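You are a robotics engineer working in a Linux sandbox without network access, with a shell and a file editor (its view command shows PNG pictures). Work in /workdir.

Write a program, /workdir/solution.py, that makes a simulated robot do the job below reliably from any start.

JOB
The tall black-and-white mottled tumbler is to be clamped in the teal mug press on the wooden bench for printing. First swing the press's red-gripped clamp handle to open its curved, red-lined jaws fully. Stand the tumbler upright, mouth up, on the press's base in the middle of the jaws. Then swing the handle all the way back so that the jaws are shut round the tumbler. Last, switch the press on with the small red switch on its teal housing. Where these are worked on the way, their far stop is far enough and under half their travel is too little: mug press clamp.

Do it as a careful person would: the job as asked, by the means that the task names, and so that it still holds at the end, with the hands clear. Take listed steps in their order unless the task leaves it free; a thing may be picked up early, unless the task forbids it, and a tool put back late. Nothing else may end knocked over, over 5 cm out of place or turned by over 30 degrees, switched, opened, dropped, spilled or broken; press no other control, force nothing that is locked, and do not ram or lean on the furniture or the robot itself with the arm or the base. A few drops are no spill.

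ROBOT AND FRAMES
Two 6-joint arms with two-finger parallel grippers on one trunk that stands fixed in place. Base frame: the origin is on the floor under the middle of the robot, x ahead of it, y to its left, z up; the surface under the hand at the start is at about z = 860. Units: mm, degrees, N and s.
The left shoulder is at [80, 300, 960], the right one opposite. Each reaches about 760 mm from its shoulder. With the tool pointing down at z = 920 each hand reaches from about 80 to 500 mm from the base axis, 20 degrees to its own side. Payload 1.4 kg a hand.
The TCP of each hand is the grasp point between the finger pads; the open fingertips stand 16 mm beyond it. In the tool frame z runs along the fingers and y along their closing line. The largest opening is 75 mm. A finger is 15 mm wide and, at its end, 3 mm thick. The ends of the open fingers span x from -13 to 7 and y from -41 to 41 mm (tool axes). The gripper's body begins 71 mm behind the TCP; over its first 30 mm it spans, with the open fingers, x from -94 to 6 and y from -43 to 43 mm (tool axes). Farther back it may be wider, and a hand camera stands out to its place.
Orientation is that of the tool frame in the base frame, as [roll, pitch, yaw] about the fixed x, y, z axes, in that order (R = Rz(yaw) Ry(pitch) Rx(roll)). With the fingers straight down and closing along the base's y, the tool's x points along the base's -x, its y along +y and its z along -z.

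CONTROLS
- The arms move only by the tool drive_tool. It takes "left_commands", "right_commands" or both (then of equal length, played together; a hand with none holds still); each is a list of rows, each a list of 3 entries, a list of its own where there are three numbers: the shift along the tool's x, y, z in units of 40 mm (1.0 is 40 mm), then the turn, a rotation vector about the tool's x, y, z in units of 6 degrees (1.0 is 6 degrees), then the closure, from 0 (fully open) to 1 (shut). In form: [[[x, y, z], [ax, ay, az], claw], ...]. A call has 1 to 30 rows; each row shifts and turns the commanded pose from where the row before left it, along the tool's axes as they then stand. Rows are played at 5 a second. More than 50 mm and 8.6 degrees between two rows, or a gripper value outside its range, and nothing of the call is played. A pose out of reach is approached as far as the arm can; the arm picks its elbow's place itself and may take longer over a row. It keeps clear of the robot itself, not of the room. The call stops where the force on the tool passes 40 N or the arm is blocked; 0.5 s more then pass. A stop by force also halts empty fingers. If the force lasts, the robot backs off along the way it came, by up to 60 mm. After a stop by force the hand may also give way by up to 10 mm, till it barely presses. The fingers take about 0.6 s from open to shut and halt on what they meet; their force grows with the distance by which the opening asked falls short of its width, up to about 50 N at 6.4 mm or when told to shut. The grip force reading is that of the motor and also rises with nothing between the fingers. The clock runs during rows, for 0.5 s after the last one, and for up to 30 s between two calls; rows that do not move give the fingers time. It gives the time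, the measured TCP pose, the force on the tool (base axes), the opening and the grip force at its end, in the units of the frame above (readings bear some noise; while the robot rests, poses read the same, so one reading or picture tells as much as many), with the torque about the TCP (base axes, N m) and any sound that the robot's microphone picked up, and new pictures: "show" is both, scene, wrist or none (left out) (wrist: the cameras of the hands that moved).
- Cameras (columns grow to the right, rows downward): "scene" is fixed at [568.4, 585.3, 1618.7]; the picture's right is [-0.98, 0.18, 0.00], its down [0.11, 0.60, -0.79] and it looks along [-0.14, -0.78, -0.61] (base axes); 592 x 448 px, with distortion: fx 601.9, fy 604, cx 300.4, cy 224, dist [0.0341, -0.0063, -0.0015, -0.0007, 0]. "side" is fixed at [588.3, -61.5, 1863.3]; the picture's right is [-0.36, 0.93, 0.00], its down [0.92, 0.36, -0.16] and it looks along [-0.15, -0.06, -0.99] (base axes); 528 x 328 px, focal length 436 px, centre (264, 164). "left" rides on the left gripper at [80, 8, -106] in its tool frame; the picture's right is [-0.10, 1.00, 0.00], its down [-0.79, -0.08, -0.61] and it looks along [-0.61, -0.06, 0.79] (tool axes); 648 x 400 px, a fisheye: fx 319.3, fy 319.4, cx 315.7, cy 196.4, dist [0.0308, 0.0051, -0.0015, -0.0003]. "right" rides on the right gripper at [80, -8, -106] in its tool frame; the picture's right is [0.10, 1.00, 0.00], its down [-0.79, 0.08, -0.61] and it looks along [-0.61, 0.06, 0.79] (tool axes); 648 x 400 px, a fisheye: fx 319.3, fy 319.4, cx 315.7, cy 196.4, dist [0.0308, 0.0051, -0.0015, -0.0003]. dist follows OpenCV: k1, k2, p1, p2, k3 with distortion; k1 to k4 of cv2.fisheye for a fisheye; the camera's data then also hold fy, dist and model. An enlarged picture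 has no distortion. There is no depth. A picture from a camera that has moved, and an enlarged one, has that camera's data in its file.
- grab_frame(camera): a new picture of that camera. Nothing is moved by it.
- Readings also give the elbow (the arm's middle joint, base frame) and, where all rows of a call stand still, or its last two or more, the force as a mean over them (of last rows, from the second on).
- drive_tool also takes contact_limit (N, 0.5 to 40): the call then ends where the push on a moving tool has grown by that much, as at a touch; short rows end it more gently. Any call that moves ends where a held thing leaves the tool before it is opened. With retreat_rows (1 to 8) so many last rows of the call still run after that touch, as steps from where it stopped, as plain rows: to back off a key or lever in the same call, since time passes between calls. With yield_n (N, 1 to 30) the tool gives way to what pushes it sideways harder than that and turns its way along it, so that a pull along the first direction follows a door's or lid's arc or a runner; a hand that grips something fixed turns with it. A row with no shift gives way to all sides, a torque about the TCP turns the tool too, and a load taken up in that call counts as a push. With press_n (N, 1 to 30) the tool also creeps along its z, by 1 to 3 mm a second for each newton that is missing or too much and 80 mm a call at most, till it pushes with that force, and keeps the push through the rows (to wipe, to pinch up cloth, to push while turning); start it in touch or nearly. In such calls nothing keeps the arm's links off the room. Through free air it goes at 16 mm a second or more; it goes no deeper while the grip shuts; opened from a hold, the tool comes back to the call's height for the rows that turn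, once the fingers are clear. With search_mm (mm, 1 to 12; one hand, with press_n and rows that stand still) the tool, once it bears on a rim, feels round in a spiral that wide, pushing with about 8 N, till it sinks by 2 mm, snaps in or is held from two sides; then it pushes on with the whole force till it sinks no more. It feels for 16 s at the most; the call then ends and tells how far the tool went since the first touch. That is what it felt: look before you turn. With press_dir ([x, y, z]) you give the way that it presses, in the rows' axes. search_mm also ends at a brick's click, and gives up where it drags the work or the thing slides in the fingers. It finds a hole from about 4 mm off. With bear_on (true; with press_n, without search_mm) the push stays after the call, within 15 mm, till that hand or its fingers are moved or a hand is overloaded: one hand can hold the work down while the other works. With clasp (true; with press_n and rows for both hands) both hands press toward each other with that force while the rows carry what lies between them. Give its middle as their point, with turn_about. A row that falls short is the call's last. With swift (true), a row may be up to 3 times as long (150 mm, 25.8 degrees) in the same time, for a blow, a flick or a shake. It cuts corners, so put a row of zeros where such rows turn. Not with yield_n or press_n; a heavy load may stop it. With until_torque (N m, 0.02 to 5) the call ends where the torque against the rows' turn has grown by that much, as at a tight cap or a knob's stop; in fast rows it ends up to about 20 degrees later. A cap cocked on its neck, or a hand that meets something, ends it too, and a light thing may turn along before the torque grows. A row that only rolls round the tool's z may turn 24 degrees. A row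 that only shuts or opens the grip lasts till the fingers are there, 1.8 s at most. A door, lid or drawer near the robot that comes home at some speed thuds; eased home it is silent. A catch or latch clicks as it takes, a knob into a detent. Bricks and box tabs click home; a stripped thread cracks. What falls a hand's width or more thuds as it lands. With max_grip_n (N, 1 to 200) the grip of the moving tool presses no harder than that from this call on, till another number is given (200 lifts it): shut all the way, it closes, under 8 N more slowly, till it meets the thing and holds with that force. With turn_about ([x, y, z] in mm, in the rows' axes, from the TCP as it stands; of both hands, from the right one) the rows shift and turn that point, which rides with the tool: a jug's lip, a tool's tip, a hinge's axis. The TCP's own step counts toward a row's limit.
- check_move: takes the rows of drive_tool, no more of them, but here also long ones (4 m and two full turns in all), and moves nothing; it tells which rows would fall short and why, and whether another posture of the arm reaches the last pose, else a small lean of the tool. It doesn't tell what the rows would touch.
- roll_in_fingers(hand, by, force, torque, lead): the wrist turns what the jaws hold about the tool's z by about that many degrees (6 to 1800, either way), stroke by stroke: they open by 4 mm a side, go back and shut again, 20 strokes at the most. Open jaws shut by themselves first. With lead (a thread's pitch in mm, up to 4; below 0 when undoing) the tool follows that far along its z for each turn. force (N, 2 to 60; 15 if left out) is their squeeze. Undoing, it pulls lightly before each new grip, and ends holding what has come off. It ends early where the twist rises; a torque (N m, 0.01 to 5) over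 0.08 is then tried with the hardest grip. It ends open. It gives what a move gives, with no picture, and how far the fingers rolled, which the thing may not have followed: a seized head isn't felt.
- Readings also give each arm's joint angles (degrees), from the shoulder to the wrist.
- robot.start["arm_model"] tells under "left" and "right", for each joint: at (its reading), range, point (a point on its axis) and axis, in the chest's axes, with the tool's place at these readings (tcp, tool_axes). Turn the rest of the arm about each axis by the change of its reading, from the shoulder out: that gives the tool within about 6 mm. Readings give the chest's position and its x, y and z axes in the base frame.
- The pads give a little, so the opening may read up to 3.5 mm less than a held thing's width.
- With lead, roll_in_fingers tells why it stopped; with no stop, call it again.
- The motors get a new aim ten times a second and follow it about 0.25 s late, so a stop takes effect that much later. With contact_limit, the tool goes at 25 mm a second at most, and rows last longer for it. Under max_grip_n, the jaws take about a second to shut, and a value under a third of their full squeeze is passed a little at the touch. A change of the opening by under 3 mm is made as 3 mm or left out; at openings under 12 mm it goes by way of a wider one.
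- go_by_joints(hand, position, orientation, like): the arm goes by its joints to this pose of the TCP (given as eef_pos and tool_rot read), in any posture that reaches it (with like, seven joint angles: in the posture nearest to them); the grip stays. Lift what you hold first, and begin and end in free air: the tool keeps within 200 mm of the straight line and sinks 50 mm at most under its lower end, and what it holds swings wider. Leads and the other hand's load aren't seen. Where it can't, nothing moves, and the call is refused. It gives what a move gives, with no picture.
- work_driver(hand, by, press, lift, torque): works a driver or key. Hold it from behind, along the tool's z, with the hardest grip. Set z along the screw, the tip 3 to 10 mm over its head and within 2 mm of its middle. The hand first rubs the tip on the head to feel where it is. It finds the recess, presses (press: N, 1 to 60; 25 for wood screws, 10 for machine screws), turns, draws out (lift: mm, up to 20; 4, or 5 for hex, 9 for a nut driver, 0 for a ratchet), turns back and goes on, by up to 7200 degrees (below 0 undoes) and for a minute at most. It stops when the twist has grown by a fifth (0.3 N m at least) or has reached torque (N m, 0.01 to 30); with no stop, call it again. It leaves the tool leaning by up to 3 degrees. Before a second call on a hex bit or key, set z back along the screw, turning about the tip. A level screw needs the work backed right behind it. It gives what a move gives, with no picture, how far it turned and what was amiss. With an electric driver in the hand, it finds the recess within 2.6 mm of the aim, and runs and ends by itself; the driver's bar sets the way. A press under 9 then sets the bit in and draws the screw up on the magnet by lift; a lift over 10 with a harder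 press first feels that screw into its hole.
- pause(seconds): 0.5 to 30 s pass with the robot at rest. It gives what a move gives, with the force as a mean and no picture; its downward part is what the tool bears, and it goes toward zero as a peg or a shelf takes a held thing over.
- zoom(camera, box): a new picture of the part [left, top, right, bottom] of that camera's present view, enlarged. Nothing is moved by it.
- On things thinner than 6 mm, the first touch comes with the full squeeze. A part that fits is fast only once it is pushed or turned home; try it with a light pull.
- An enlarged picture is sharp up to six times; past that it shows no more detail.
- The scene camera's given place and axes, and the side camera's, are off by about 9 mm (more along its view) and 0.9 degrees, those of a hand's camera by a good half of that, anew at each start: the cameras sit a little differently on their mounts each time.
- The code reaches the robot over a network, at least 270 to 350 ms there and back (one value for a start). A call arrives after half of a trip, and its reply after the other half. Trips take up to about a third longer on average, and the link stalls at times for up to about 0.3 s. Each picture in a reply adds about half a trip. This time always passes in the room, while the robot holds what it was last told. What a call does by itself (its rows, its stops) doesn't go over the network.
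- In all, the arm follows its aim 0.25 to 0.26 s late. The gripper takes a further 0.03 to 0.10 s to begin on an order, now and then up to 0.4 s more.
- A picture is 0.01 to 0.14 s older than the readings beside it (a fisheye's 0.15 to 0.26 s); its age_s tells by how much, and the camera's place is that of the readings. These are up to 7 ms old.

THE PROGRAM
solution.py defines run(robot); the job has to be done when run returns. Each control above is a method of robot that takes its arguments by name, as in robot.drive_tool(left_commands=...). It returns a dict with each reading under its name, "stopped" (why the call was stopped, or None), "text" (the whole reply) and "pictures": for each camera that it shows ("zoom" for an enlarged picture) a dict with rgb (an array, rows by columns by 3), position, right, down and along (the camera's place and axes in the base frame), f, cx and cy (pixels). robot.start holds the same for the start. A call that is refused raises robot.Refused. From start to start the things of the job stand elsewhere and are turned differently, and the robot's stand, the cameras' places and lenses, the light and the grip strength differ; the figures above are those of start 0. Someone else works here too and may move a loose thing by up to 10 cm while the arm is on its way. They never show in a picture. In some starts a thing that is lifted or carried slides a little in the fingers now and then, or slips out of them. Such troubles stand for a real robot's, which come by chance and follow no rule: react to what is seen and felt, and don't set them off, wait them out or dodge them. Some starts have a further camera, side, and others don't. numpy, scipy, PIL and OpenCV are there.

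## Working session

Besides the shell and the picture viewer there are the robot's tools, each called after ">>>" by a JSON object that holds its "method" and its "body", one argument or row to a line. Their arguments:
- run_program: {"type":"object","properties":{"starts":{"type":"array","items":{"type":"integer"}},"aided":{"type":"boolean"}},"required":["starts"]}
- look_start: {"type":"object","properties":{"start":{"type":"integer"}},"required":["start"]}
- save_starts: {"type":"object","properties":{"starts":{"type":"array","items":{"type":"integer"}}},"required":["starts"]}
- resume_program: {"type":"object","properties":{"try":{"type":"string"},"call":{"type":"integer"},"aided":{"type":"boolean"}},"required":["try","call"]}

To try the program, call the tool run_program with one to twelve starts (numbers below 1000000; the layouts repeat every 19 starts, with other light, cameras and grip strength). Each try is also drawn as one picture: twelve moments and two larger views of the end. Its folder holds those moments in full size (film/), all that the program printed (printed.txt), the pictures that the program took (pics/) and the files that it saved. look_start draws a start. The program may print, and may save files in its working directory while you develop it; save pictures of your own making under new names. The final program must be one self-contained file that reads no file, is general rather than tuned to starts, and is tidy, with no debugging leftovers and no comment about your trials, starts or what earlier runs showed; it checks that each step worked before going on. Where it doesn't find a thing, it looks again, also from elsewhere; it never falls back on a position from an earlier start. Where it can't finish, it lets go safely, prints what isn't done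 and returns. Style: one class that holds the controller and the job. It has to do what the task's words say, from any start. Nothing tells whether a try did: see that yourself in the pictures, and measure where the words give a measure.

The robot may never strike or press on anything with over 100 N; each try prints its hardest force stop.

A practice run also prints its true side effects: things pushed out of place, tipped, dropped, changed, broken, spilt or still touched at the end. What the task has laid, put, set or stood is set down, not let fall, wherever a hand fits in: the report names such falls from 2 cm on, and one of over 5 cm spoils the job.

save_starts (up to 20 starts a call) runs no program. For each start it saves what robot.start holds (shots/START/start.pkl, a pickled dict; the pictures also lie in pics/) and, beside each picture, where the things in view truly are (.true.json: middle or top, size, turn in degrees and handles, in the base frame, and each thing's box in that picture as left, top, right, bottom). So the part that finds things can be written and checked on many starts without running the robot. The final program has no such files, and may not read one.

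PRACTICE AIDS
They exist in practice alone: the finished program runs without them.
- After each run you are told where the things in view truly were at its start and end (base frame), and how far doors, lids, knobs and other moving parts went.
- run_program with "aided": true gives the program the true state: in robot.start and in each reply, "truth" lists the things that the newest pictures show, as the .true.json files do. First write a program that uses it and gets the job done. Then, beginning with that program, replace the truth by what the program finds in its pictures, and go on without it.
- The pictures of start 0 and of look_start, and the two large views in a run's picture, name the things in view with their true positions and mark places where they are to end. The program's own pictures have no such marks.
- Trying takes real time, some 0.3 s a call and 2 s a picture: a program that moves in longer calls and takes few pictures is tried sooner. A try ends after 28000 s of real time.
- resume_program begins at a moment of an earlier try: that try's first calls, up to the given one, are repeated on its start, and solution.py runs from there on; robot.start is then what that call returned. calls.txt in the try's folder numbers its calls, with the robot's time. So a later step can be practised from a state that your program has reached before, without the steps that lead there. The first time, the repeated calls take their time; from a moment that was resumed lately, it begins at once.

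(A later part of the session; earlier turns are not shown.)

View /workdir/runs/041_start2004/film.png

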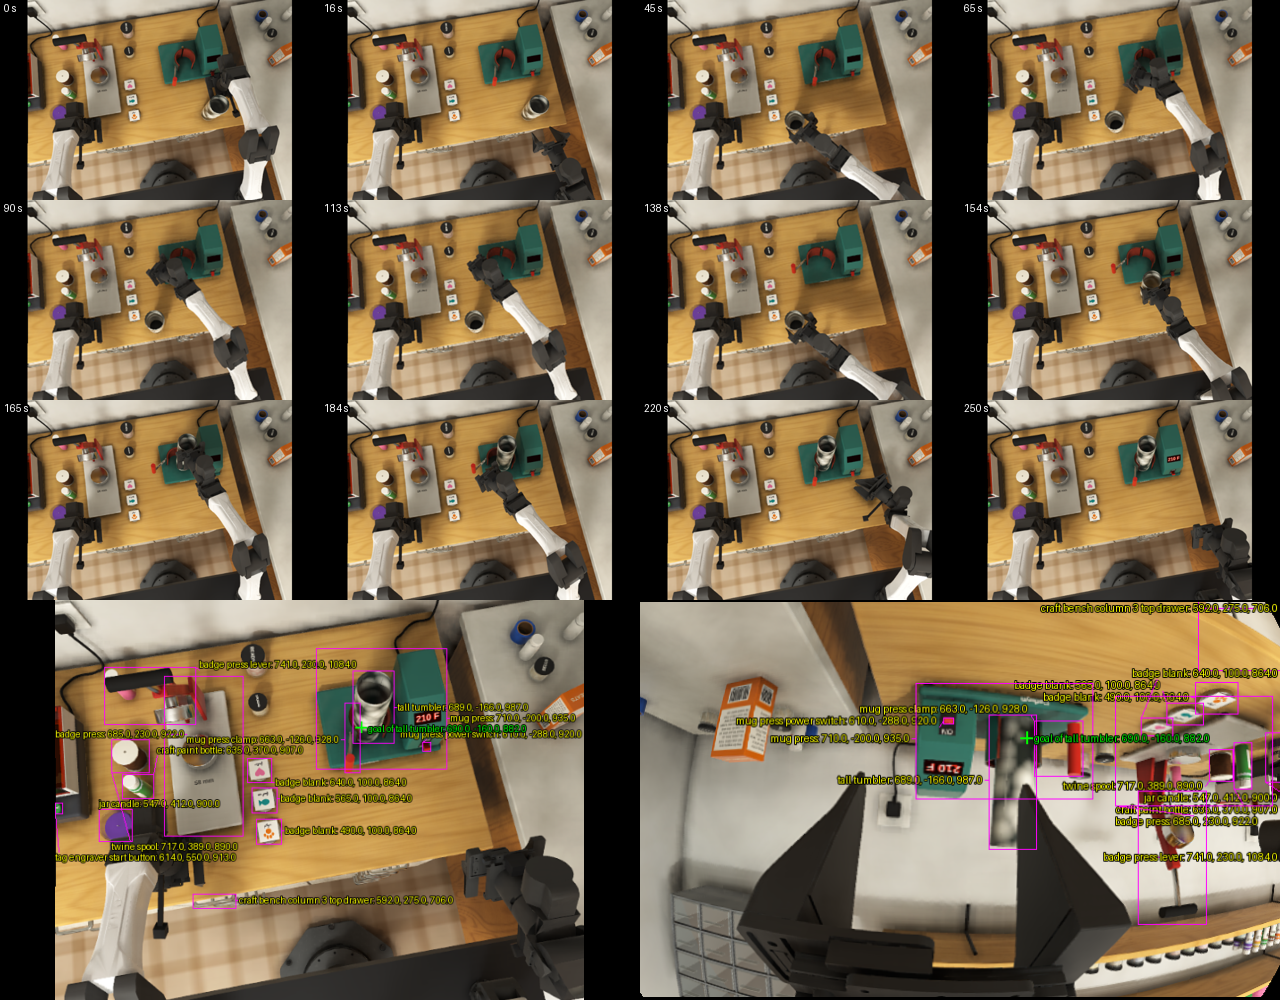

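>>> {"method": "run_program", "body": {
  "starts": [2010,2011,2012,2013,2014,2015,2016,2017,2018]
}}

```text
start 2010: the program ran to its end; ended at 255 s after 106 calls; force stops 0; side effects: none; picture: runs/042_start2010/film.png
truly, at the start (base frame, mm): mug press clamp middle [613.0, -125.0, 928.0], turned to 0.0 degrees (shut 0.0, open 40.0); tall tumbler middle [486.0, -130.0, 965.0], turned -13.0 degrees; mug press cuff top [640.0, -160.0, 882.0], turned -90.0 degrees; mug press power switch middle [560.0, -288.0, 912.0], turned to -0.0 degrees (shut 0.0, open 44.0); jar candle middle [497.0, 412.0, 900.0], turned -12.0 degrees; craft paint bottle middle [585.0, 370.0, 907.0], turned -160.0 degrees; badge blank middle [440.0, 100.0, 864.0], turned 90.0 degrees; badge blank middle [515.0, 100.0, 864.0], turned 90.0 degrees; craft bench column 3 top drawer middle [542.0, 275.0, 706.0], slid to 0.0 (shut 0.0, open 410.0); craft bench column 4 top drawer middle [547.0, -171.0, 727.0], slid to 0.0 (shut 0.0, open 410.0); badge press middle [635.0, 230.0, 922.0], turned -90.0 degrees; mug press middle [660.0, -200.0, 935.0], turned -90.0 degrees; badge blank middle [590.0, 100.0, 864.0], turned 90.0 degrees; twine spool middle [667.0, 389.0, 890.0], turned -154.0 degrees; tag engraver start button middle [564.0, 550.0, 913.0], slid to -0.0 (shut 0.0, open 3.0); badge press lever middle [691.0, 230.0, 1084.0], turned to -0.0 degrees (shut 0.0, open 65.0)
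truly, at the end (base frame, mm): mug press clamp middle [613.0, -125.0, 928.0], turned to 0.0 degrees (shut 0.0, open 40.0); tall tumbler middle [639.0, -165.0, 987.0], turned -19.0 degrees; mug press cuff top [640.0, -160.0, 882.0], turned -90.0 degrees; mug press power switch middle [560.0, -287.0, 920.0], turned to 44.0 degrees (shut 0.0, open 44.0); jar candle middle [497.0, 412.0, 900.0], turned -12.0 degrees; craft paint bottle middle [585.0, 370.0, 907.0], turned -160.0 degrees; badge blank middle [440.0, 100.0, 864.0], turned 90.0 degrees; badge blank middle [515.0, 100.0, 864.0], turned 90.0 degrees; craft bench column 3 top drawer middle [542.0, 275.0, 706.0], slid to 0.0 (shut 0.0, open 410.0); badge press middle [635.0, 230.0, 922.0], turned -90.0 degrees; badge blank middle [590.0, 100.0, 864.0], turned 90.0 degrees; twine spool middle [667.0, 389.0, 890.0], turned -154.0 degrees; tag engraver start button middle [564.0, 550.0, 913.0], slid to -0.0 (shut 0.0, open 3.0); badge press lever middle [691.0, 230.0, 1084.0], turned to -0.0 degrees (shut 0.0, open 65.0); mug press middle [660.0, -200.0, 935.0], turned -90.0 degrees; craft bench column 3 second drawer middle [542.0, 275.0, 523.0], slid to 0.0 (shut 0.0, open 410.0)
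truly, parts that move: mug press clamp turns from 0 (shut) to 40 (open) degrees: 0 at the start, 0 to 40 on the way, 0 at the end; mug press power switch turns from 0 (shut) to 44 (open) degrees: -0 at the start, -0 to 44 on the way, 44 at the end; craft bench column 3 top drawer slides from 0 (shut) to 410 (open) mm: 0 at the start, 0 to 0 on the way, 0 at the end; craft bench column 4 top drawer slides from 0 (shut) to 410 (open) mm: 0 at the start, 0 to 0 on the way, 0 at the end; tag engraver start button slides from 0 (shut) to 3 (open) mm: -0 at the start, -0 to -0 on the way, -0 at the end; badge press lever turns from 0 (shut) to 65 (open) degrees: -0 at the start, -0 to -0 on the way, -0 at the end; craft bench column 3 second drawer slides from 0 (shut) to 410 (open) mm: 0 at the start, 0 to 0 on the way, 0 at the end
The tumbler is clamped in the press, and the press is on.

start 2011: the program ran to its end; ended at 256 s after 108 calls; force stops 0; side effects: none; picture: runs/042_start2011/film.png
truly, at the start (base frame, mm): mug press clamp middle [613.0, -125.0, 928.0], turned to 0.0 degrees (shut 0.0, open 40.0); tall tumbler middle [443.0, -192.0, 965.0], turned -81.0 degrees; mug press cuff top [640.0, -160.0, 882.0], turned -90.0 degrees; mug press power switch middle [560.0, -288.0, 912.0], turned to -0.0 degrees (shut 0.0, open 44.0); jar candle middle [497.0, 412.0, 900.0], turned -12.0 degrees; craft paint bottle middle [585.0, 370.0, 907.0], turned -160.0 degrees; badge blank middle [440.0, 100.0, 864.0], turned 90.0 degrees; badge blank middle [515.0, 100.0, 864.0], turned 90.0 degrees; craft bench column 3 top drawer middle [542.0, 275.0, 706.0], slid to 0.0 (shut 0.0, open 410.0); craft bench column 4 top drawer middle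 [547.0, -171.0, 727.0], slid to 0.0 (shut 0.0, open 410.0); badge press middle [635.0, 230.0, 922.0], turned -90.0 degrees; mug press middle [660.0, -200.0, 935.0], turned -90.0 degrees; badge blank middle [590.0, 100.0, 864.0], turned 90.0 degrees; twine spool middle [667.0, 389.0, 890.0], turned -154.0 degrees; tag engraver start button middle [564.0, 550.0, 913.0], slid to -0.0 (shut 0.0, open 3.0); badge press lever middle [691.0, 230.0, 1084.0], turned to -0.0 degrees (shut 0.0, open 65.0)
truly, at the end (base frame, mm): mug press clamp middle [611.0, -126.0, 928.0], turned to 0.0 degrees (shut 0.0, open 40.0); tall tumbler middle [640.0, -166.0, 987.0], turned -69.0 degrees; mug press cuff top [638.0, -161.0, 882.0], turned -89.0 degrees; mug press power switch middle [560.0, -289.0, 920.0], turned to 44.0 degrees (shut 0.0, open 44.0); jar candle middle [497.0, 412.0, 900.0], turned -12.0 degrees; craft paint bottle middle [585.0, 370.0, 907.0], turned -160.0 degrees; badge blank middle [440.0, 100.0, 864.0], turned 90.0 degrees; badge blank middle [515.0, 100.0, 864.0], turned 90.0 degrees; craft bench column 3 top drawer middle [542.0, 275.0, 706.0], slid to 0.0 (shut 0.0, open 410.0); badge press middle [635.0, 230.0, 922.0], turned -90.0 degrees; badge blank middle [590.0, 100.0, 864.0], turned 90.0 degrees; twine spool middle [667.0, 389.0, 890.0], turned -154.0 degrees; tag engraver start button middle [564.0, 550.0, 913.0], slid to -0.0 (shut 0.0, open 3.0); badge press lever middle [691.0, 230.0, 1084.0], turned to -0.0 degrees (shut 0.0, open 65.0); pet tag middle [430.0, 660.0, 861.0], turned -90.0 degrees; mug press middle [658.0, -200.0, 935.0], turned -89.0 degrees
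truly, parts that move: mug press clamp turns from 0 (shut) to 40 (open) degrees: 0 at the start, 0 to 40 on the way, 0 at the end; mug press power switch turns from 0 (shut) to 44 (open) degrees: -0 at the start, -0 to 44 on the way, 44 at the end; craft bench column 3 top drawer slides from 0 (shut) to 410 (open) mm: 0 at the start, 0 to 0 on the way, 0 at the end; craft bench column 4 top drawer slides from 0 (shut) to 410 (open) mm: 0 at the start, 0 to 0 on the way, 0 at the end; tag engraver start button slides from 0 (shut) to 3 (open) mm: -0 at the start, -0 to -0 on the way, -0 at the end; badge press lever turns from 0 (shut) to 65 (open) degrees: -0 at the start, -0 to -0 on the way, -0 at the end
The tumbler is clamped in the press, and the press is on.

start 2012: the program ran to its end; ended at 261 s after 105 calls; force stops 0; side effects: none; picture: runs/042_start2012/film.png
truly, at the start (base frame, mm): mug press clamp middle [613.0, -125.0, 928.0], turned to 0.0 degrees (shut 0.0, open 40.0); tall tumbler middle [478.0, -211.0, 965.0], turned -47.0 degrees; mug press cuff top [640.0, -160.0, 882.0], turned -90.0 degrees; mug press power switch middle [560.0, -288.0, 912.0], turned to -0.0 degrees (shut 0.0, open 44.0); jar candle middle [497.0, 412.0, 900.0], turned -12.0 degrees; craft paint bottle middle [585.0, 370.0, 907.0], turned -160.0 degrees; badge blank middle [440.0, 100.0, 864.0], turned 90.0 degrees; craft bench column 3 top drawer middle [542.0, 275.0, 706.0], slid to 0.0 (shut 0.0, open 410.0); badge blank middle [515.0, 100.0, 864.0], turned 90.0 degrees; badge press middle [635.0, 230.0, 922.0], turned -90.0 degrees; badge blank middle [590.0, 100.0, 864.0], turned 90.0 degrees; twine spool middle [667.0, 389.0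, 890.0], turned -154.0 degrees; tag engraver start button middle [564.0, 550.0, 913.0], slid to -0.0 (shut 0.0, open 3.0); craft bench column 4 top drawer middle [547.0, -171.0, 727.0], slid to 0.0 (shut 0.0, open 410.0); pet tag middle [430.0, 660.0, 861.0], turned -90.0 degrees; badge press lever middle [691.0, 230.0, 1084.0], turned to -0.0 degrees (shut 0.0, open 65.0)
truly, at the end (base frame, mm): mug press clamp middle [613.0, -125.0, 928.0], turned to 0.0 degrees (shut 0.0, open 40.0); tall tumbler middle [637.0, -166.0, 987.0], turned -51.0 degrees; mug press cuff top [640.0, -160.0, 882.0], turned -90.0 degrees; mug press power switch middle [560.0, -288.0, 920.0], turned to 44.0 degrees (shut 0.0, open 44.0); jar candle middle [497.0, 412.0, 900.0], turned -12.0 degrees; craft paint bottle middle [585.0, 370.0, 907.0], turned -160.0 degrees; badge blank middle [440.0, 100.0, 864.0], turned 90.0 degrees; craft bench column 3 top drawer middle [542.0, 275.0, 706.0], slid to 0.0 (shut 0.0, open 410.0); badge blank middle [515.0, 100.0, 864.0], turned 90.0 degrees; badge press middle [635.0, 230.0, 922.0], turned -90.0 degrees; badge blank middle [590.0, 100.0, 864.0], turned 90.0 degrees; twine spool middle [667.0, 389.0, 890.0], turned -154.0 degrees; tag engraver start button middle [564.0, 550.0, 913.0], slid to -0.0 (shut 0.0, open 3.0); pet tag middle [430.0, 660.0, 861.0], turned -90.0 degrees; badge press lever middle [691.0, 230.0, 1084.0], turned to -0.0 degrees (shut 0.0, open 65.0); mug press middle [660.0, -200.0, 935.0], turned -90.0 degrees
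truly, parts that move: mug press clamp turns from 0 (shut) to 40 (open) degrees: 0 at the start, 0 to 40 on the way, 0 at the end; mug press power switch turns from 0 (shut) to 44 (open) degrees: -0 at the start, -0 to 44 on the way, 44 at the end; craft bench column 3 top drawer slides from 0 (shut) to 410 (open) mm: 0 at the start, 0 to 0 on the way, 0 at the end; tag engraver start button slides from 0 (shut) to 3 (open) mm: -0 at the start, -0 to -0 on the way, -0 at the end; craft bench column 4 top drawer slides from 0 (shut) to 410 (open) mm: 0 at the start, 0 to 0 on the way, 0 at the end; badge press lever turns from 0 (shut) to 65 (open) degrees: -0 at the start, -0 to -0 on the way, -0 at the end
The tumbler is clamped in the press, and the press is on.

start 2013: the program ran to its end; ended at 249 s after 106 calls; force stops 0; side effects: none; picture: runs/042_start2013/film.png
truly, at the start (base frame, mm): mug press clamp middle [663.0, -125.0, 928.0], turned to 0.0 degrees (shut 0.0, open 40.0); tall tumbler middle [551.0, -236.0, 965.0], turned 177.0 degrees; mug press cuff top [690.0, -160.0, 882.0], turned -90.0 degrees; mug press power switch middle [610.0, -288.0, 912.0], turned to -0.0 degrees (shut 0.0, open 44.0); jar candle middle [547.0, 412.0, 900.0], turned -12.0 degrees; badge blank middle [490.0, 100.0, 864.0], turned 90.0 degrees; craft paint bottle middle [635.0, 370.0, 907.0], turned -160.0 degrees; badge blank middle [565.0, 100.0, 864.0], turned 90.0 degrees; craft bench column 3 top drawer middle [592.0, 275.0, 706.0], slid to 0.0 (shut 0.0, open 410.0); badge press middle [685.0, 230.0, 922.0], turned -90.0 degrees; badge blank middle [640.0, 100.0, 864.0], turned 90.0 degrees; twine spool middle [717.0, 389.0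, 890.0], turned -154.0 degrees; tag engraver start button middle [614.0, 550.0, 913.0], slid to -0.0 (shut 0.0, open 3.0); craft bench column 4 top drawer middle [597.0, -171.0, 727.0], slid to 0.0 (shut 0.0, open 410.0); pet tag middle [480.0, 660.0, 861.0], turned -90.0 degrees; badge press lever middle [741.0, 230.0, 1084.0], turned to -0.0 degrees (shut 0.0, open 65.0)
truly, at the end (base frame, mm): mug press clamp middle [663.0, -126.0, 928.0], turned to 0.0 degrees (shut 0.0, open 40.0); tall tumbler middle [686.0, -166.0, 987.0], turned -178.0 degrees; mug press cuff top [690.0, -160.0, 882.0], turned -90.0 degrees; mug press power switch middle [610.0, -288.0, 920.0], turned to 44.0 degrees (shut 0.0, open 44.0); jar candle middle [547.0, 412.0, 900.0], turned -12.0 degrees; badge blank middle [490.0, 100.0, 864.0], turned 90.0 degrees; craft paint bottle middle [635.0, 370.0, 907.0], turned -160.0 degrees; badge blank middle [565.0, 100.0, 864.0], turned 90.0 degrees; craft bench column 3 top drawer middle [592.0, 275.0, 706.0], slid to 0.0 (shut 0.0, open 410.0); badge press middle [685.0, 230.0, 922.0], turned -90.0 degrees; badge blank middle [640.0, 100.0, 864.0], turned 90.0 degrees; twine spool middle [717.0, 389.0, 890.0], turned -154.0 degrees; tag engraver start button middle [614.0, 550.0, 913.0], slid to -0.0 (shut 0.0, open 3.0); pet tag middle [480.0, 660.0, 861.0], turned -90.0 degrees; badge press lever middle [741.0, 230.0, 1084.0], turned to -0.0 degrees (shut 0.0, open 65.0); craft bench column 3 second drawer middle [592.0, 275.0, 523.0], slid to 0.0 (shut 0.0, open 410.0)
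truly, parts that move: mug press clamp turns from 0 (shut) to 40 (open) degrees: 0 at the start, 0 to 40 on the way, 0 at the end; mug press power switch turns from 0 (shut) to 44 (open) degrees: -0 at the start, -0 to 44 on the way, 44 at the end; craft bench column 3 top drawer slides from 0 (shut) to 410 (open) mm: 0 at the start, 0 to 0 on the way, 0 at the end; tag engraver start button slides from 0 (shut) to 3 (open) mm: -0 at the start, -0 to -0 on the way, -0 at the end; craft bench column 4 top drawer slides from 0 (shut) to 410 (open) mm: 0 at the start, 0 to 0 on the way, 0 at the end; badge press lever turns from 0 (shut) to 65 (open) degrees: -0 at the start, -0 to -0 on the way, -0 at the end; craft bench column 3 second drawer slides from 0 (shut) to 410 (open) mm: 0 at the start, 0 to 0 on the way, 0 at the end
The tumbler is clamped in the press, and the press is on.

start 2014: the program ran to its end; ended at 251 s after 102 calls; force stops 0; side effects: none; picture: runs/042_start2014/film.png
truly, at the start (base frame, mm): mug press clamp middle [663.0, -125.0, 928.0], turned to 0.0 degrees (shut 0.0, open 40.0); tall tumbler middle [467.0, -26.0, 965.0], turned -40.0 degrees; mug press cuff top [690.0, -160.0, 882.0], turned -90.0 degrees; mug press power switch middle [610.0, -288.0, 912.0], turned to -0.0 degrees (shut 0.0, open 44.0); jar candle middle [547.0, 412.0, 900.0], turned -12.0 degrees; badge blank middle [490.0, 100.0, 864.0], turned 90.0 degrees; craft paint bottle middle [635.0, 370.0, 907.0], turned -160.0 degrees; badge blank middle [565.0, 100.0, 864.0], turned 90.0 degrees; craft bench column 3 top drawer middle [592.0, 275.0, 706.0], slid to 0.0 (shut 0.0, open 410.0); craft bench column 4 top drawer middle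 [597.0, -171.0, 727.0], slid to 0.0 (shut 0.0, open 410.0); badge press middle [685.0, 230.0, 922.0], turned -90.0 degrees; badge blank middle [640.0, 100.0, 864.0], turned 90.0 degrees; mug press middle [710.0, -200.0, 935.0], turned -90.0 degrees; tag engraver start button middle [614.0, 550.0, 913.0], slid to -0.0 (shut 0.0, open 3.0); pet tag middle [480.0, 660.0, 861.0], turned -90.0 degrees; craft bench column 4 second drawer middle [597.0, -171.0, 580.0], slid to 0.0 (shut 0.0, open 410.0)
truly, at the end (base frame, mm): mug press clamp middle [663.0, -126.0, 928.0], turned to 0.0 degrees (shut 0.0, open 40.0); tall tumbler middle [687.0, -166.0, 987.0], turned -60.0 degrees; mug press cuff top [690.0, -160.0, 882.0], turned -90.0 degrees; mug press power switch middle [610.0, -288.0, 920.0], turned to 44.0 degrees (shut 0.0, open 44.0); jar candle middle [547.0, 412.0, 900.0], turned -12.0 degrees; badge blank middle [490.0, 100.0, 864.0], turned 90.0 degrees; craft paint bottle middle [635.0, 370.0, 907.0], turned -160.0 degrees; badge blank middle [565.0, 100.0, 864.0], turned 90.0 degrees; craft bench column 3 top drawer middle [592.0, 275.0, 706.0], slid to 0.0 (shut 0.0, open 410.0); badge press middle [685.0, 230.0, 922.0], turned -90.0 degrees; badge blank middle [640.0, 100.0, 864.0], turned 90.0 degrees; tag engraver start button middle [614.0, 550.0, 913.0], slid to -0.0 (shut 0.0, open 3.0); twine spool middle [717.0, 389.0, 890.0], turned -154.0 degrees; pet tag middle [480.0, 660.0, 861.0], turned -90.0 degrees; badge press lever middle [741.0, 230.0, 1084.0], turned to -0.0 degrees (shut 0.0, open 65.0); craft bench column 3 second drawer middle [592.0, 275.0, 523.0], slid to 0.0 (shut 0.0, open 410.0)
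truly, parts that move: mug press clamp turns from 0 (shut) to 40 (open) degrees: 0 at the start, 0 to 40 on the way, 0 at the end; mug press power switch turns from 0 (shut) to 44 (open) degrees: -0 at the start, -0 to 44 on the way, 44 at the end; craft bench column 3 top drawer slides from 0 (shut) to 410 (open) mm: 0 at the start, 0 to 0 on the way, 0 at the end; craft bench column 4 top drawer slides from 0 (shut) to 410 (open) mm: 0 at the start, 0 to 0 on the way, 0 at the end; tag engraver start button slides from 0 (shut) to 3 (open) mm: -0 at the start, -0 to -0 on the way, -0 at the end; craft bench column 4 second drawer slides from 0 (shut) to 410 (open) mm: 0 at the start, 0 to 0 on the way, 0 at the end; badge press lever turns from 0 (shut) to 65 (open) degrees: -0 at the start, -0 to -0 on the way, -0 at the end; craft bench column 3 second drawer slides from 0 (shut) to 410 (open) mm: 0 at the start, 0 to 0 on the way, 0 at the end
The tumbler is clamped in the press, and the press is on.

start 2015: the program ran to its end; ended at 253 s after 103 calls; force stops 0; side effects: none; picture: runs/042_start2015/film.png
truly, at the start (base frame, mm): mug press clamp middle [613.0, -125.0, 928.0], turned to 0.0 degrees (shut 0.0, open 40.0); tall tumbler middle [458.0, -238.0, 965.0], turned 12.0 degrees; mug press cuff top [640.0, -160.0, 882.0], turned -90.0 degrees; mug press power switch middle [560.0, -288.0, 912.0], turned to -0.0 degrees (shut 0.0, open 44.0); jar candle middle [497.0, 412.0, 900.0], turned -12.0 degrees; craft paint bottle middle [585.0, 370.0, 907.0], turned -160.0 degrees; badge blank middle [440.0, 100.0, 864.0], turned 90.0 degrees; craft bench column 3 top drawer middle [542.0, 275.0, 706.0], slid to 0.0 (shut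 0.0, open 410.0); badge blank middle [515.0, 100.0, 864.0], turned 90.0 degrees; badge press middle [635.0, 230.0, 922.0], turned -90.0 degrees; badge blank middle [590.0, 100.0, 864.0], turned 90.0 degrees; twine spool middle [667.0, 389.0, 890.0], turned -154.0 degrees; tag engraver start button middle [564.0, 550.0, 913.0], slid to -0.0 (shut 0.0, open 3.0); cat treat box middle [592.0, -626.0, 925.0], turned 106.0 degrees; mug press middle [660.0, -200.0, 935.0], turned -90.0 degrees; craft bench column 4 top drawer middle [547.0, -171.0, 727.0], slid to 0.0 (shut 0.0, open 410.0)
truly, at the end (base frame, mm): mug press clamp middle [613.0, -125.0, 928.0], turned to 0.0 degrees (shut 0.0, open 40.0); tall tumbler middle [636.0, -166.0, 987.0], turned 15.0 degrees; mug press cuff top [640.0, -160.0, 882.0], turned -90.0 degrees; mug press power switch middle [560.0, -288.0, 920.0], turned to 44.0 degrees (shut 0.0, open 44.0); jar candle middle [497.0, 412.0, 900.0], turned -12.0 degrees; craft paint bottle middle [585.0, 370.0, 907.0], turned -160.0 degrees; badge blank middle [440.0, 100.0, 864.0], turned 90.0 degrees; craft bench column 3 top drawer middle [542.0, 275.0, 706.0], slid to 0.0 (shut 0.0, open 410.0); badge blank middle [515.0, 100.0, 864.0], turned 90.0 degrees; badge press middle [635.0, 230.0, 922.0], turned -90.0 degrees; badge blank middle [590.0, 100.0, 864.0], turned 90.0 degrees; twine spool middle [667.0, 389.0, 890.0], turned -154.0 degrees; tag engraver start button middle [564.0, 550.0, 913.0], slid to -0.0 (shut 0.0, open 3.0); badge press lever middle [691.0, 230.0, 1084.0], turned to -0.0 degrees (shut 0.0, open 65.0); pet tag middle [430.0, 660.0, 861.0], turned -90.0 degrees; mug press middle [660.0, -200.0, 935.0], turned -90.0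 degrees
truly, parts that move: mug press clamp turns from 0 (shut) to 40 (open) degrees: 0 at the start, 0 to 40 on the way, 0 at the end; mug press power switch turns from 0 (shut) to 44 (open) degrees: -0 at the start, -0 to 44 on the way, 44 at the end; craft bench column 3 top drawer slides from 0 (shut) to 410 (open) mm: 0 at the start, 0 to 0 on the way, 0 at the end; tag engraver start button slides from 0 (shut) to 3 (open) mm: -0 at the start, -0 to -0 on the way, -0 at the end; craft bench column 4 top drawer slides from 0 (shut) to 410 (open) mm: 0 at the start, 0 to 0 on the way, 0 at the end; badge press lever turns from 0 (shut) to 65 (open) degrees: -0 at the start, -0 to -0 on the way, -0 at the end
The tumbler is clamped in the press, and the press is on.

start 2016: the program ran to its end; ended at 241 s after 102 calls; force stops 0; side effects: none; picture: runs/042_start2016/film.png
truly, at the start (base frame, mm): mug press clamp middle [613.0, -125.0, 928.0], turned to 0.0 degrees (shut 0.0, open 40.0); tall tumbler middle [374.0, -159.0, 965.0], turned -113.0 degrees; mug press cuff top [640.0, -160.0, 882.0], turned -90.0 degrees; mug press power switch middle [560.0, -288.0, 912.0], turned to -0.0 degrees (shut 0.0, open 44.0); jar candle middle [497.0, 412.0, 900.0], turned -12.0 degrees; craft paint bottle middle [585.0, 370.0, 907.0], turned -160.0 degrees; badge blank middle [440.0, 100.0, 864.0], turned 90.0 degrees; craft bench column 3 top drawer middle [542.0, 275.0, 706.0], slid to 0.0 (shut 0.0, open 410.0); badge blank middle [515.0, 100.0, 864.0], turned 90.0 degrees; craft bench column 4 top drawer middle [547.0, -171.0, 727.0], slid to 0.0 (shut 0.0, open 410.0); badge press middle [635.0, 230.0, 922.0], turned -90.0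 degrees; mug press middle [660.0, -200.0, 935.0], turned -90.0 degrees; badge blank middle [590.0, 100.0, 864.0], turned 90.0 degrees; twine spool middle [667.0, 389.0, 890.0], turned -154.0 degrees; tag engraver start button middle [564.0, 550.0, 913.0], slid to -0.0 (shut 0.0, open 3.0); badge press lever middle [691.0, 230.0, 1084.0], turned to -0.0 degrees (shut 0.0, open 65.0)
truly, at the end (base frame, mm): mug press clamp middle [613.0, -125.0, 928.0], turned to 0.0 degrees (shut 0.0, open 40.0); tall tumbler middle [637.0, -165.0, 987.0], turned -118.0 degrees; mug press cuff top [640.0, -160.0, 882.0], turned -90.0 degrees; mug press power switch middle [560.0, -288.0, 920.0], turned to 44.0 degrees (shut 0.0, open 44.0); jar candle middle [497.0, 412.0, 900.0], turned -12.0 degrees; craft paint bottle middle [585.0, 370.0, 907.0], turned -160.0 degrees; badge blank middle [440.0, 100.0, 864.0], turned 90.0 degrees; craft bench column 3 top drawer middle [542.0, 275.0, 706.0], slid to 0.0 (shut 0.0, open 410.0); badge blank middle [515.0, 100.0, 864.0], turned 90.0 degrees; badge press middle [635.0, 230.0, 922.0], turned -90.0 degrees; badge blank middle [590.0, 100.0, 864.0], turned 90.0 degrees; twine spool middle [667.0, 389.0, 890.0], turned -154.0 degrees; tag engraver start button middle [564.0, 550.0, 913.0], slid to -0.0 (shut 0.0, open 3.0); badge press lever middle [691.0, 230.0, 1084.0], turned to -0.0 degrees (shut 0.0, open 65.0); mug press middle [660.0, -200.0, 935.0], turned -90.0 degrees; craft bench column 3 second drawer middle [542.0, 275.0, 523.0], slid to 0.0 (shut 0.0, open 410.0)
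truly, parts that move: mug press clamp turns from 0 (shut) to 40 (open) degrees: 0 at the start, 0 to 40 on the way, 0 at the end; mug press power switch turns from 0 (shut) to 44 (open) degrees: -0 at the start, -0 to 44 on the way, 44 at the end; craft bench column 3 top drawer slides from 0 (shut) to 410 (open) mm: 0 at the start, 0 to 0 on the way, 0 at the end; craft bench column 4 top drawer slides from 0 (shut) to 410 (open) mm: 0 at the start, 0 to 0 on the way, 0 at the end; tag engraver start button slides from 0 (shut) to 3 (open) mm: -0 at the start, -0 to -0 on the way, -0 at the end; badge press lever turns from 0 (shut) to 65 (open) degrees: -0 at the start, -0 to -0 on the way, -0 at the end; craft bench column 3 second drawer slides from 0 (shut) to 410 (open) mm: 0 at the start, 0 to 0 on the way, 0 at the end
The tumbler is clamped in the press, and the press is on.

start 2017: the program ran to its end; ended at 256 s after 110 calls; force stops 0; side effects: none; picture: runs/042_start2017/film.png
truly, at the start (base frame, mm): mug press clamp middle [613.0, -125.0, 928.0], turned to 0.0 degrees (shut 0.0, open 40.0); tall tumbler middle [408.0, -142.0, 965.0], turned 105.0 degrees; mug press cuff top [640.0, -160.0, 882.0], turned -90.0 degrees; mug press power switch middle [560.0, -288.0, 912.0], turned to -0.0 degrees (shut 0.0, open 44.0); jar candle middle [497.0, 412.0, 900.0], turned -12.0 degrees; craft paint bottle middle [585.0, 370.0, 907.0], turned -160.0 degrees; badge blank middle [440.0, 100.0, 864.0], turned 90.0 degrees; craft bench column 3 top drawer middle [542.0, 275.0, 706.0], slid to 0.0 (shut 0.0, open 410.0); badge blank middle [515.0, 100.0, 864.0], turned 90.0 degrees; craft bench column 4 top drawer middle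 [547.0, -171.0, 727.0], slid to 0.0 (shut 0.0, open 410.0); badge press middle [635.0, 230.0, 922.0], turned -90.0 degrees; mug press middle [660.0, -200.0, 935.0], turned -90.0 degrees; badge blank middle [590.0, 100.0, 864.0], turned 90.0 degrees; twine spool middle [667.0, 389.0, 890.0], turned -154.0 degrees; tag engraver start button middle [564.0, 550.0, 913.0], slid to -0.0 (shut 0.0, open 3.0); badge press lever middle [691.0, 230.0, 1084.0], turned to -0.0 degrees (shut 0.0, open 65.0)
truly, at the end (base frame, mm): mug press clamp middle [613.0, -125.0, 928.0], turned to 0.0 degrees (shut 0.0, open 40.0); tall tumbler middle [638.0, -165.0, 987.0], turned 85.0 degrees; mug press cuff top [640.0, -160.0, 882.0], turned -90.0 degrees; mug press power switch middle [560.0, -288.0, 920.0], turned to 44.0 degrees (shut 0.0, open 44.0); jar candle middle [497.0, 412.0, 900.0], turned -12.0 degrees; craft paint bottle middle [585.0, 370.0, 907.0], turned -160.0 degrees; badge blank middle [440.0, 100.0, 864.0], turned 90.0 degrees; craft bench column 3 top drawer middle [542.0, 275.0, 706.0], slid to 0.0 (shut 0.0, open 410.0); badge blank middle [515.0, 100.0, 864.0], turned 90.0 degrees; badge press middle [635.0, 230.0, 922.0], turned -90.0 degrees; badge blank middle [590.0, 100.0, 864.0], turned 90.0 degrees; twine spool middle [667.0, 389.0, 890.0], turned -154.0 degrees; tag engraver start button middle [564.0, 550.0, 913.0], slid to -0.0 (shut 0.0, open 3.0); badge press lever middle [691.0, 230.0, 1084.0], turned to -0.0 degrees (shut 0.0, open 65.0); pet tag middle [430.0, 660.0, 861.0], turned -90.0 degrees; mug press middle [660.0, -200.0, 935.0], turned -90.0 degrees
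truly, parts that move: mug press clamp turns from 0 (shut) to 40 (open) degrees: 0 at the start, 0 to 40 on the way, 0 at the end; mug press power switch turns from 0 (shut) to 44 (open) degrees: -0 at the start, -0 to 44 on the way, 44 at the end; craft bench column 3 top drawer slides from 0 (shut) to 410 (open) mm: 0 at the start, 0 to 0 on the way, 0 at the end; craft bench column 4 top drawer slides from 0 (shut) to 410 (open) mm: 0 at the start, 0 to 0 on the way, 0 at the end; tag engraver start button slides from 0 (shut) to 3 (open) mm: -0 at the start, -0 to -0 on the way, -0 at the end; badge press lever turns from 0 (shut) to 65 (open) degrees: -0 at the start, -0 to -0 on the way, -0 at the end
The tumbler is clamped in the press, and the press is on.

start 2018: the program ran to its end; ended at 257 s after 109 calls; force stops 0; side effects: none; picture: runs/042_start2018/film.png
truly, at the start (base frame, mm): mug press clamp middle [663.0, -125.0, 928.0], turned to 0.0 degrees (shut 0.0, open 40.0); tall tumbler middle [534.0, -149.0, 965.0], turned -153.0 degrees; mug press cuff top [690.0, -160.0, 882.0], turned -90.0 degrees; mug press power switch middle [610.0, -288.0, 912.0], turned to -0.0 degrees (shut 0.0, open 44.0); jar candle middle [547.0, 412.0, 900.0], turned -12.0 degrees; badge blank middle [490.0, 100.0, 864.0], turned 90.0 degrees; craft paint bottle middle [635.0, 370.0, 907.0], turned -160.0 degrees; badge blank middle [565.0, 100.0, 864.0], turned 90.0 degrees; craft bench column 3 top drawer middle [592.0, 275.0, 706.0], slid to 0.0 (shut 0.0, open 410.0); craft bench column 4 top drawer middle [597.0, -171.0, 727.0], slid to 0.0 (shut 0.0, open 410.0); badge press middle [685.0, 230.0, 922.0], turned -90.0 degrees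; badge blank middle [640.0, 100.0, 864.0], turned 90.0 degrees; mug press middle [710.0, -200.0, 935.0], turned -90.0 degrees; tag engraver start button middle [614.0, 550.0, 913.0], slid to -0.0 (shut 0.0, open 3.0); twine spool middle [717.0, 389.0, 890.0], turned -154.0 degrees; pet tag middle [480.0, 660.0, 861.0], turned -90.0 degrees
truly, at the end (base frame, mm): mug press clamp middle [662.0, -126.0, 928.0], turned to 0.0 degrees (shut 0.0, open 40.0); tall tumbler middle [686.0, -167.0, 987.0], turned -152.0 degrees; mug press cuff top [689.0, -160.0, 882.0], turned -90.0 degrees; mug press power switch middle [610.0, -288.0, 920.0], turned to 44.0 degrees (shut 0.0, open 44.0); jar candle middle [547.0, 412.0, 900.0], turned -12.0 degrees; badge blank middle [490.0, 100.0, 864.0], turned 90.0 degrees; craft paint bottle middle [635.0, 370.0, 907.0], turned -160.0 degrees; badge blank middle [565.0, 100.0, 864.0], turned 90.0 degrees; craft bench column 3 top drawer middle [592.0, 275.0, 706.0], slid to 0.0 (shut 0.0, open 410.0); badge press middle [685.0, 230.0, 922.0], turned -90.0 degrees; badge blank middle [640.0, 100.0, 864.0], turned 90.0 degrees; tag engraver start button middle [614.0, 550.0, 913.0], slid to -0.0 (shut 0.0, open 3.0); twine spool middle [717.0, 389.0, 890.0], turned -154.0 degrees; pet tag middle [480.0, 660.0, 861.0], turned -90.0 degrees; badge press lever middle [741.0, 230.0, 1084.0], turned to -0.0 degrees (shut 0.0, open 65.0); craft bench column 3 second drawer middle [592.0, 275.0, 523.0], slid to 0.0 (shut 0.0, open 410.0)
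truly, parts that move: mug press clamp turns from 0 (shut) to 40 (open) degrees: 0 at the start, 0 to 40 on the way, 0 at the end; mug press power switch turns from 0 (shut) to 44 (open) degrees: -0 at the start, -0 to 44 on the way, 44 at the end; craft bench column 3 top drawer slides from 0 (shut) to 410 (open) mm: 0 at the start, 0 to 0 on the way, 0 at the end; craft bench column 4 top drawer slides from 0 (shut) to 410 (open) mm: 0 at the start, 0 to 0 on the way, 0 at the end; tag engraver start button slides from 0 (shut) to 3 (open) mm: -0 at the start, -0 to -0 on the way, -0 at the end; badge press lever turns from 0 (shut) to 65 (open) degrees: -0 at the start, -0 to -0 on the way, -0 at the end; craft bench column 3 second drawer slides from 0 (shut) to 410 (open) mm: 0 at the start, 0 to 0 on the way, 0 at the end
The tumbler is clamped in the press, and the press is on.
```

```bash
cd /workdir && for d in runs/041_start* runs/042_start*; do echo "== $d: $(cat $d/printed.txt | tr '\n' '|')"; done; echo; head -30 runs/042_start2011/calls.txt; ls runs/042_start2011; cmp solution.py solution_clean_v9.py && echo same
```

```text
== runs/041_start2000: The tumbler is clamped in the press, and the press is on.|
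== runs/041_start2001: The tumbler is clamped in the press, and the press is on.|
== runs/041_start2002: The tumbler is clamped in the press, and the press is on.|
== runs/041_start2003: The tumbler is clamped in the press, and the press is on.|
== runs/041_start2004: The tumbler is clamped in the press, and the press is on.|
== runs/041_start2005: The tumbler is clamped in the press, and the press is on.|
== runs/041_start2006: The tumbler is clamped in the press, and the press is on.|
== runs/041_start2007: The tumbler is clamped in the press, and the press is on.|
== runs/041_start2008: The tumbler is clamped in the press, and the press is on.|
== runs/041_start2009: The tumbler is clamped in the press, and the press is on.|
== runs/042_start2010: The tumbler is clamped in the press, and the press is on.|
== runs/042_start2011: The tumbler is clamped in the press, and the press is on.|
== runs/042_start2012: The tumbler is clamped in the press, and the press is on.|
== runs/042_start2013: The tumbler is clamped in the press, and the press is on.|
== runs/042_start2014: The tumbler is clamped in the press, and the press is on.|
== runs/042_start2015: The tumbler is clamped in the press, and the press is on.|
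== runs/042_start2016: The tumbler is clamped in the press, and the press is on.|
== runs/042_start2017: The tumbler is clamped in the press, and the press is on.|
== runs/042_start2018: The tumbler is clamped in the press, and the press is on.|

1 1.3 s grab_frame
2 1.8 s grab_frame
3 4.5 s drive_tool
4 8.1 s drive_tool
5 12.4 s drive_tool
6 13.5 s grab_frame
7 14.0 s grab_frame
8 18.0 s drive_tool
9 20.4 s drive_tool
10 23.2 s drive_tool
11 25.0 s drive_tool
12 26.8 s drive_tool
13 28.7 s drive_tool
14 31.3 s drive_tool
15 31.9 s grab_frame
16 32.4 s grab_frame
17 34.6 s drive_tool
18 36.0 s drive_tool
19 38.5 s drive_tool
20 40.1 s drive_tool
21 45.6 s drive_tool
22 49.7 s drive_tool
23 52.5 s drive_tool
24 53.9 s drive_tool
25 56.4 s drive_tool
26 58.8 s drive_tool
27 60.9 s drive_tool
28 64.0 s drive_tool
29 67.6 s drive_tool
30 71.2 s drive_tool
calls.txt
film
film.png
pics
printed.txt
solution.py
same
```

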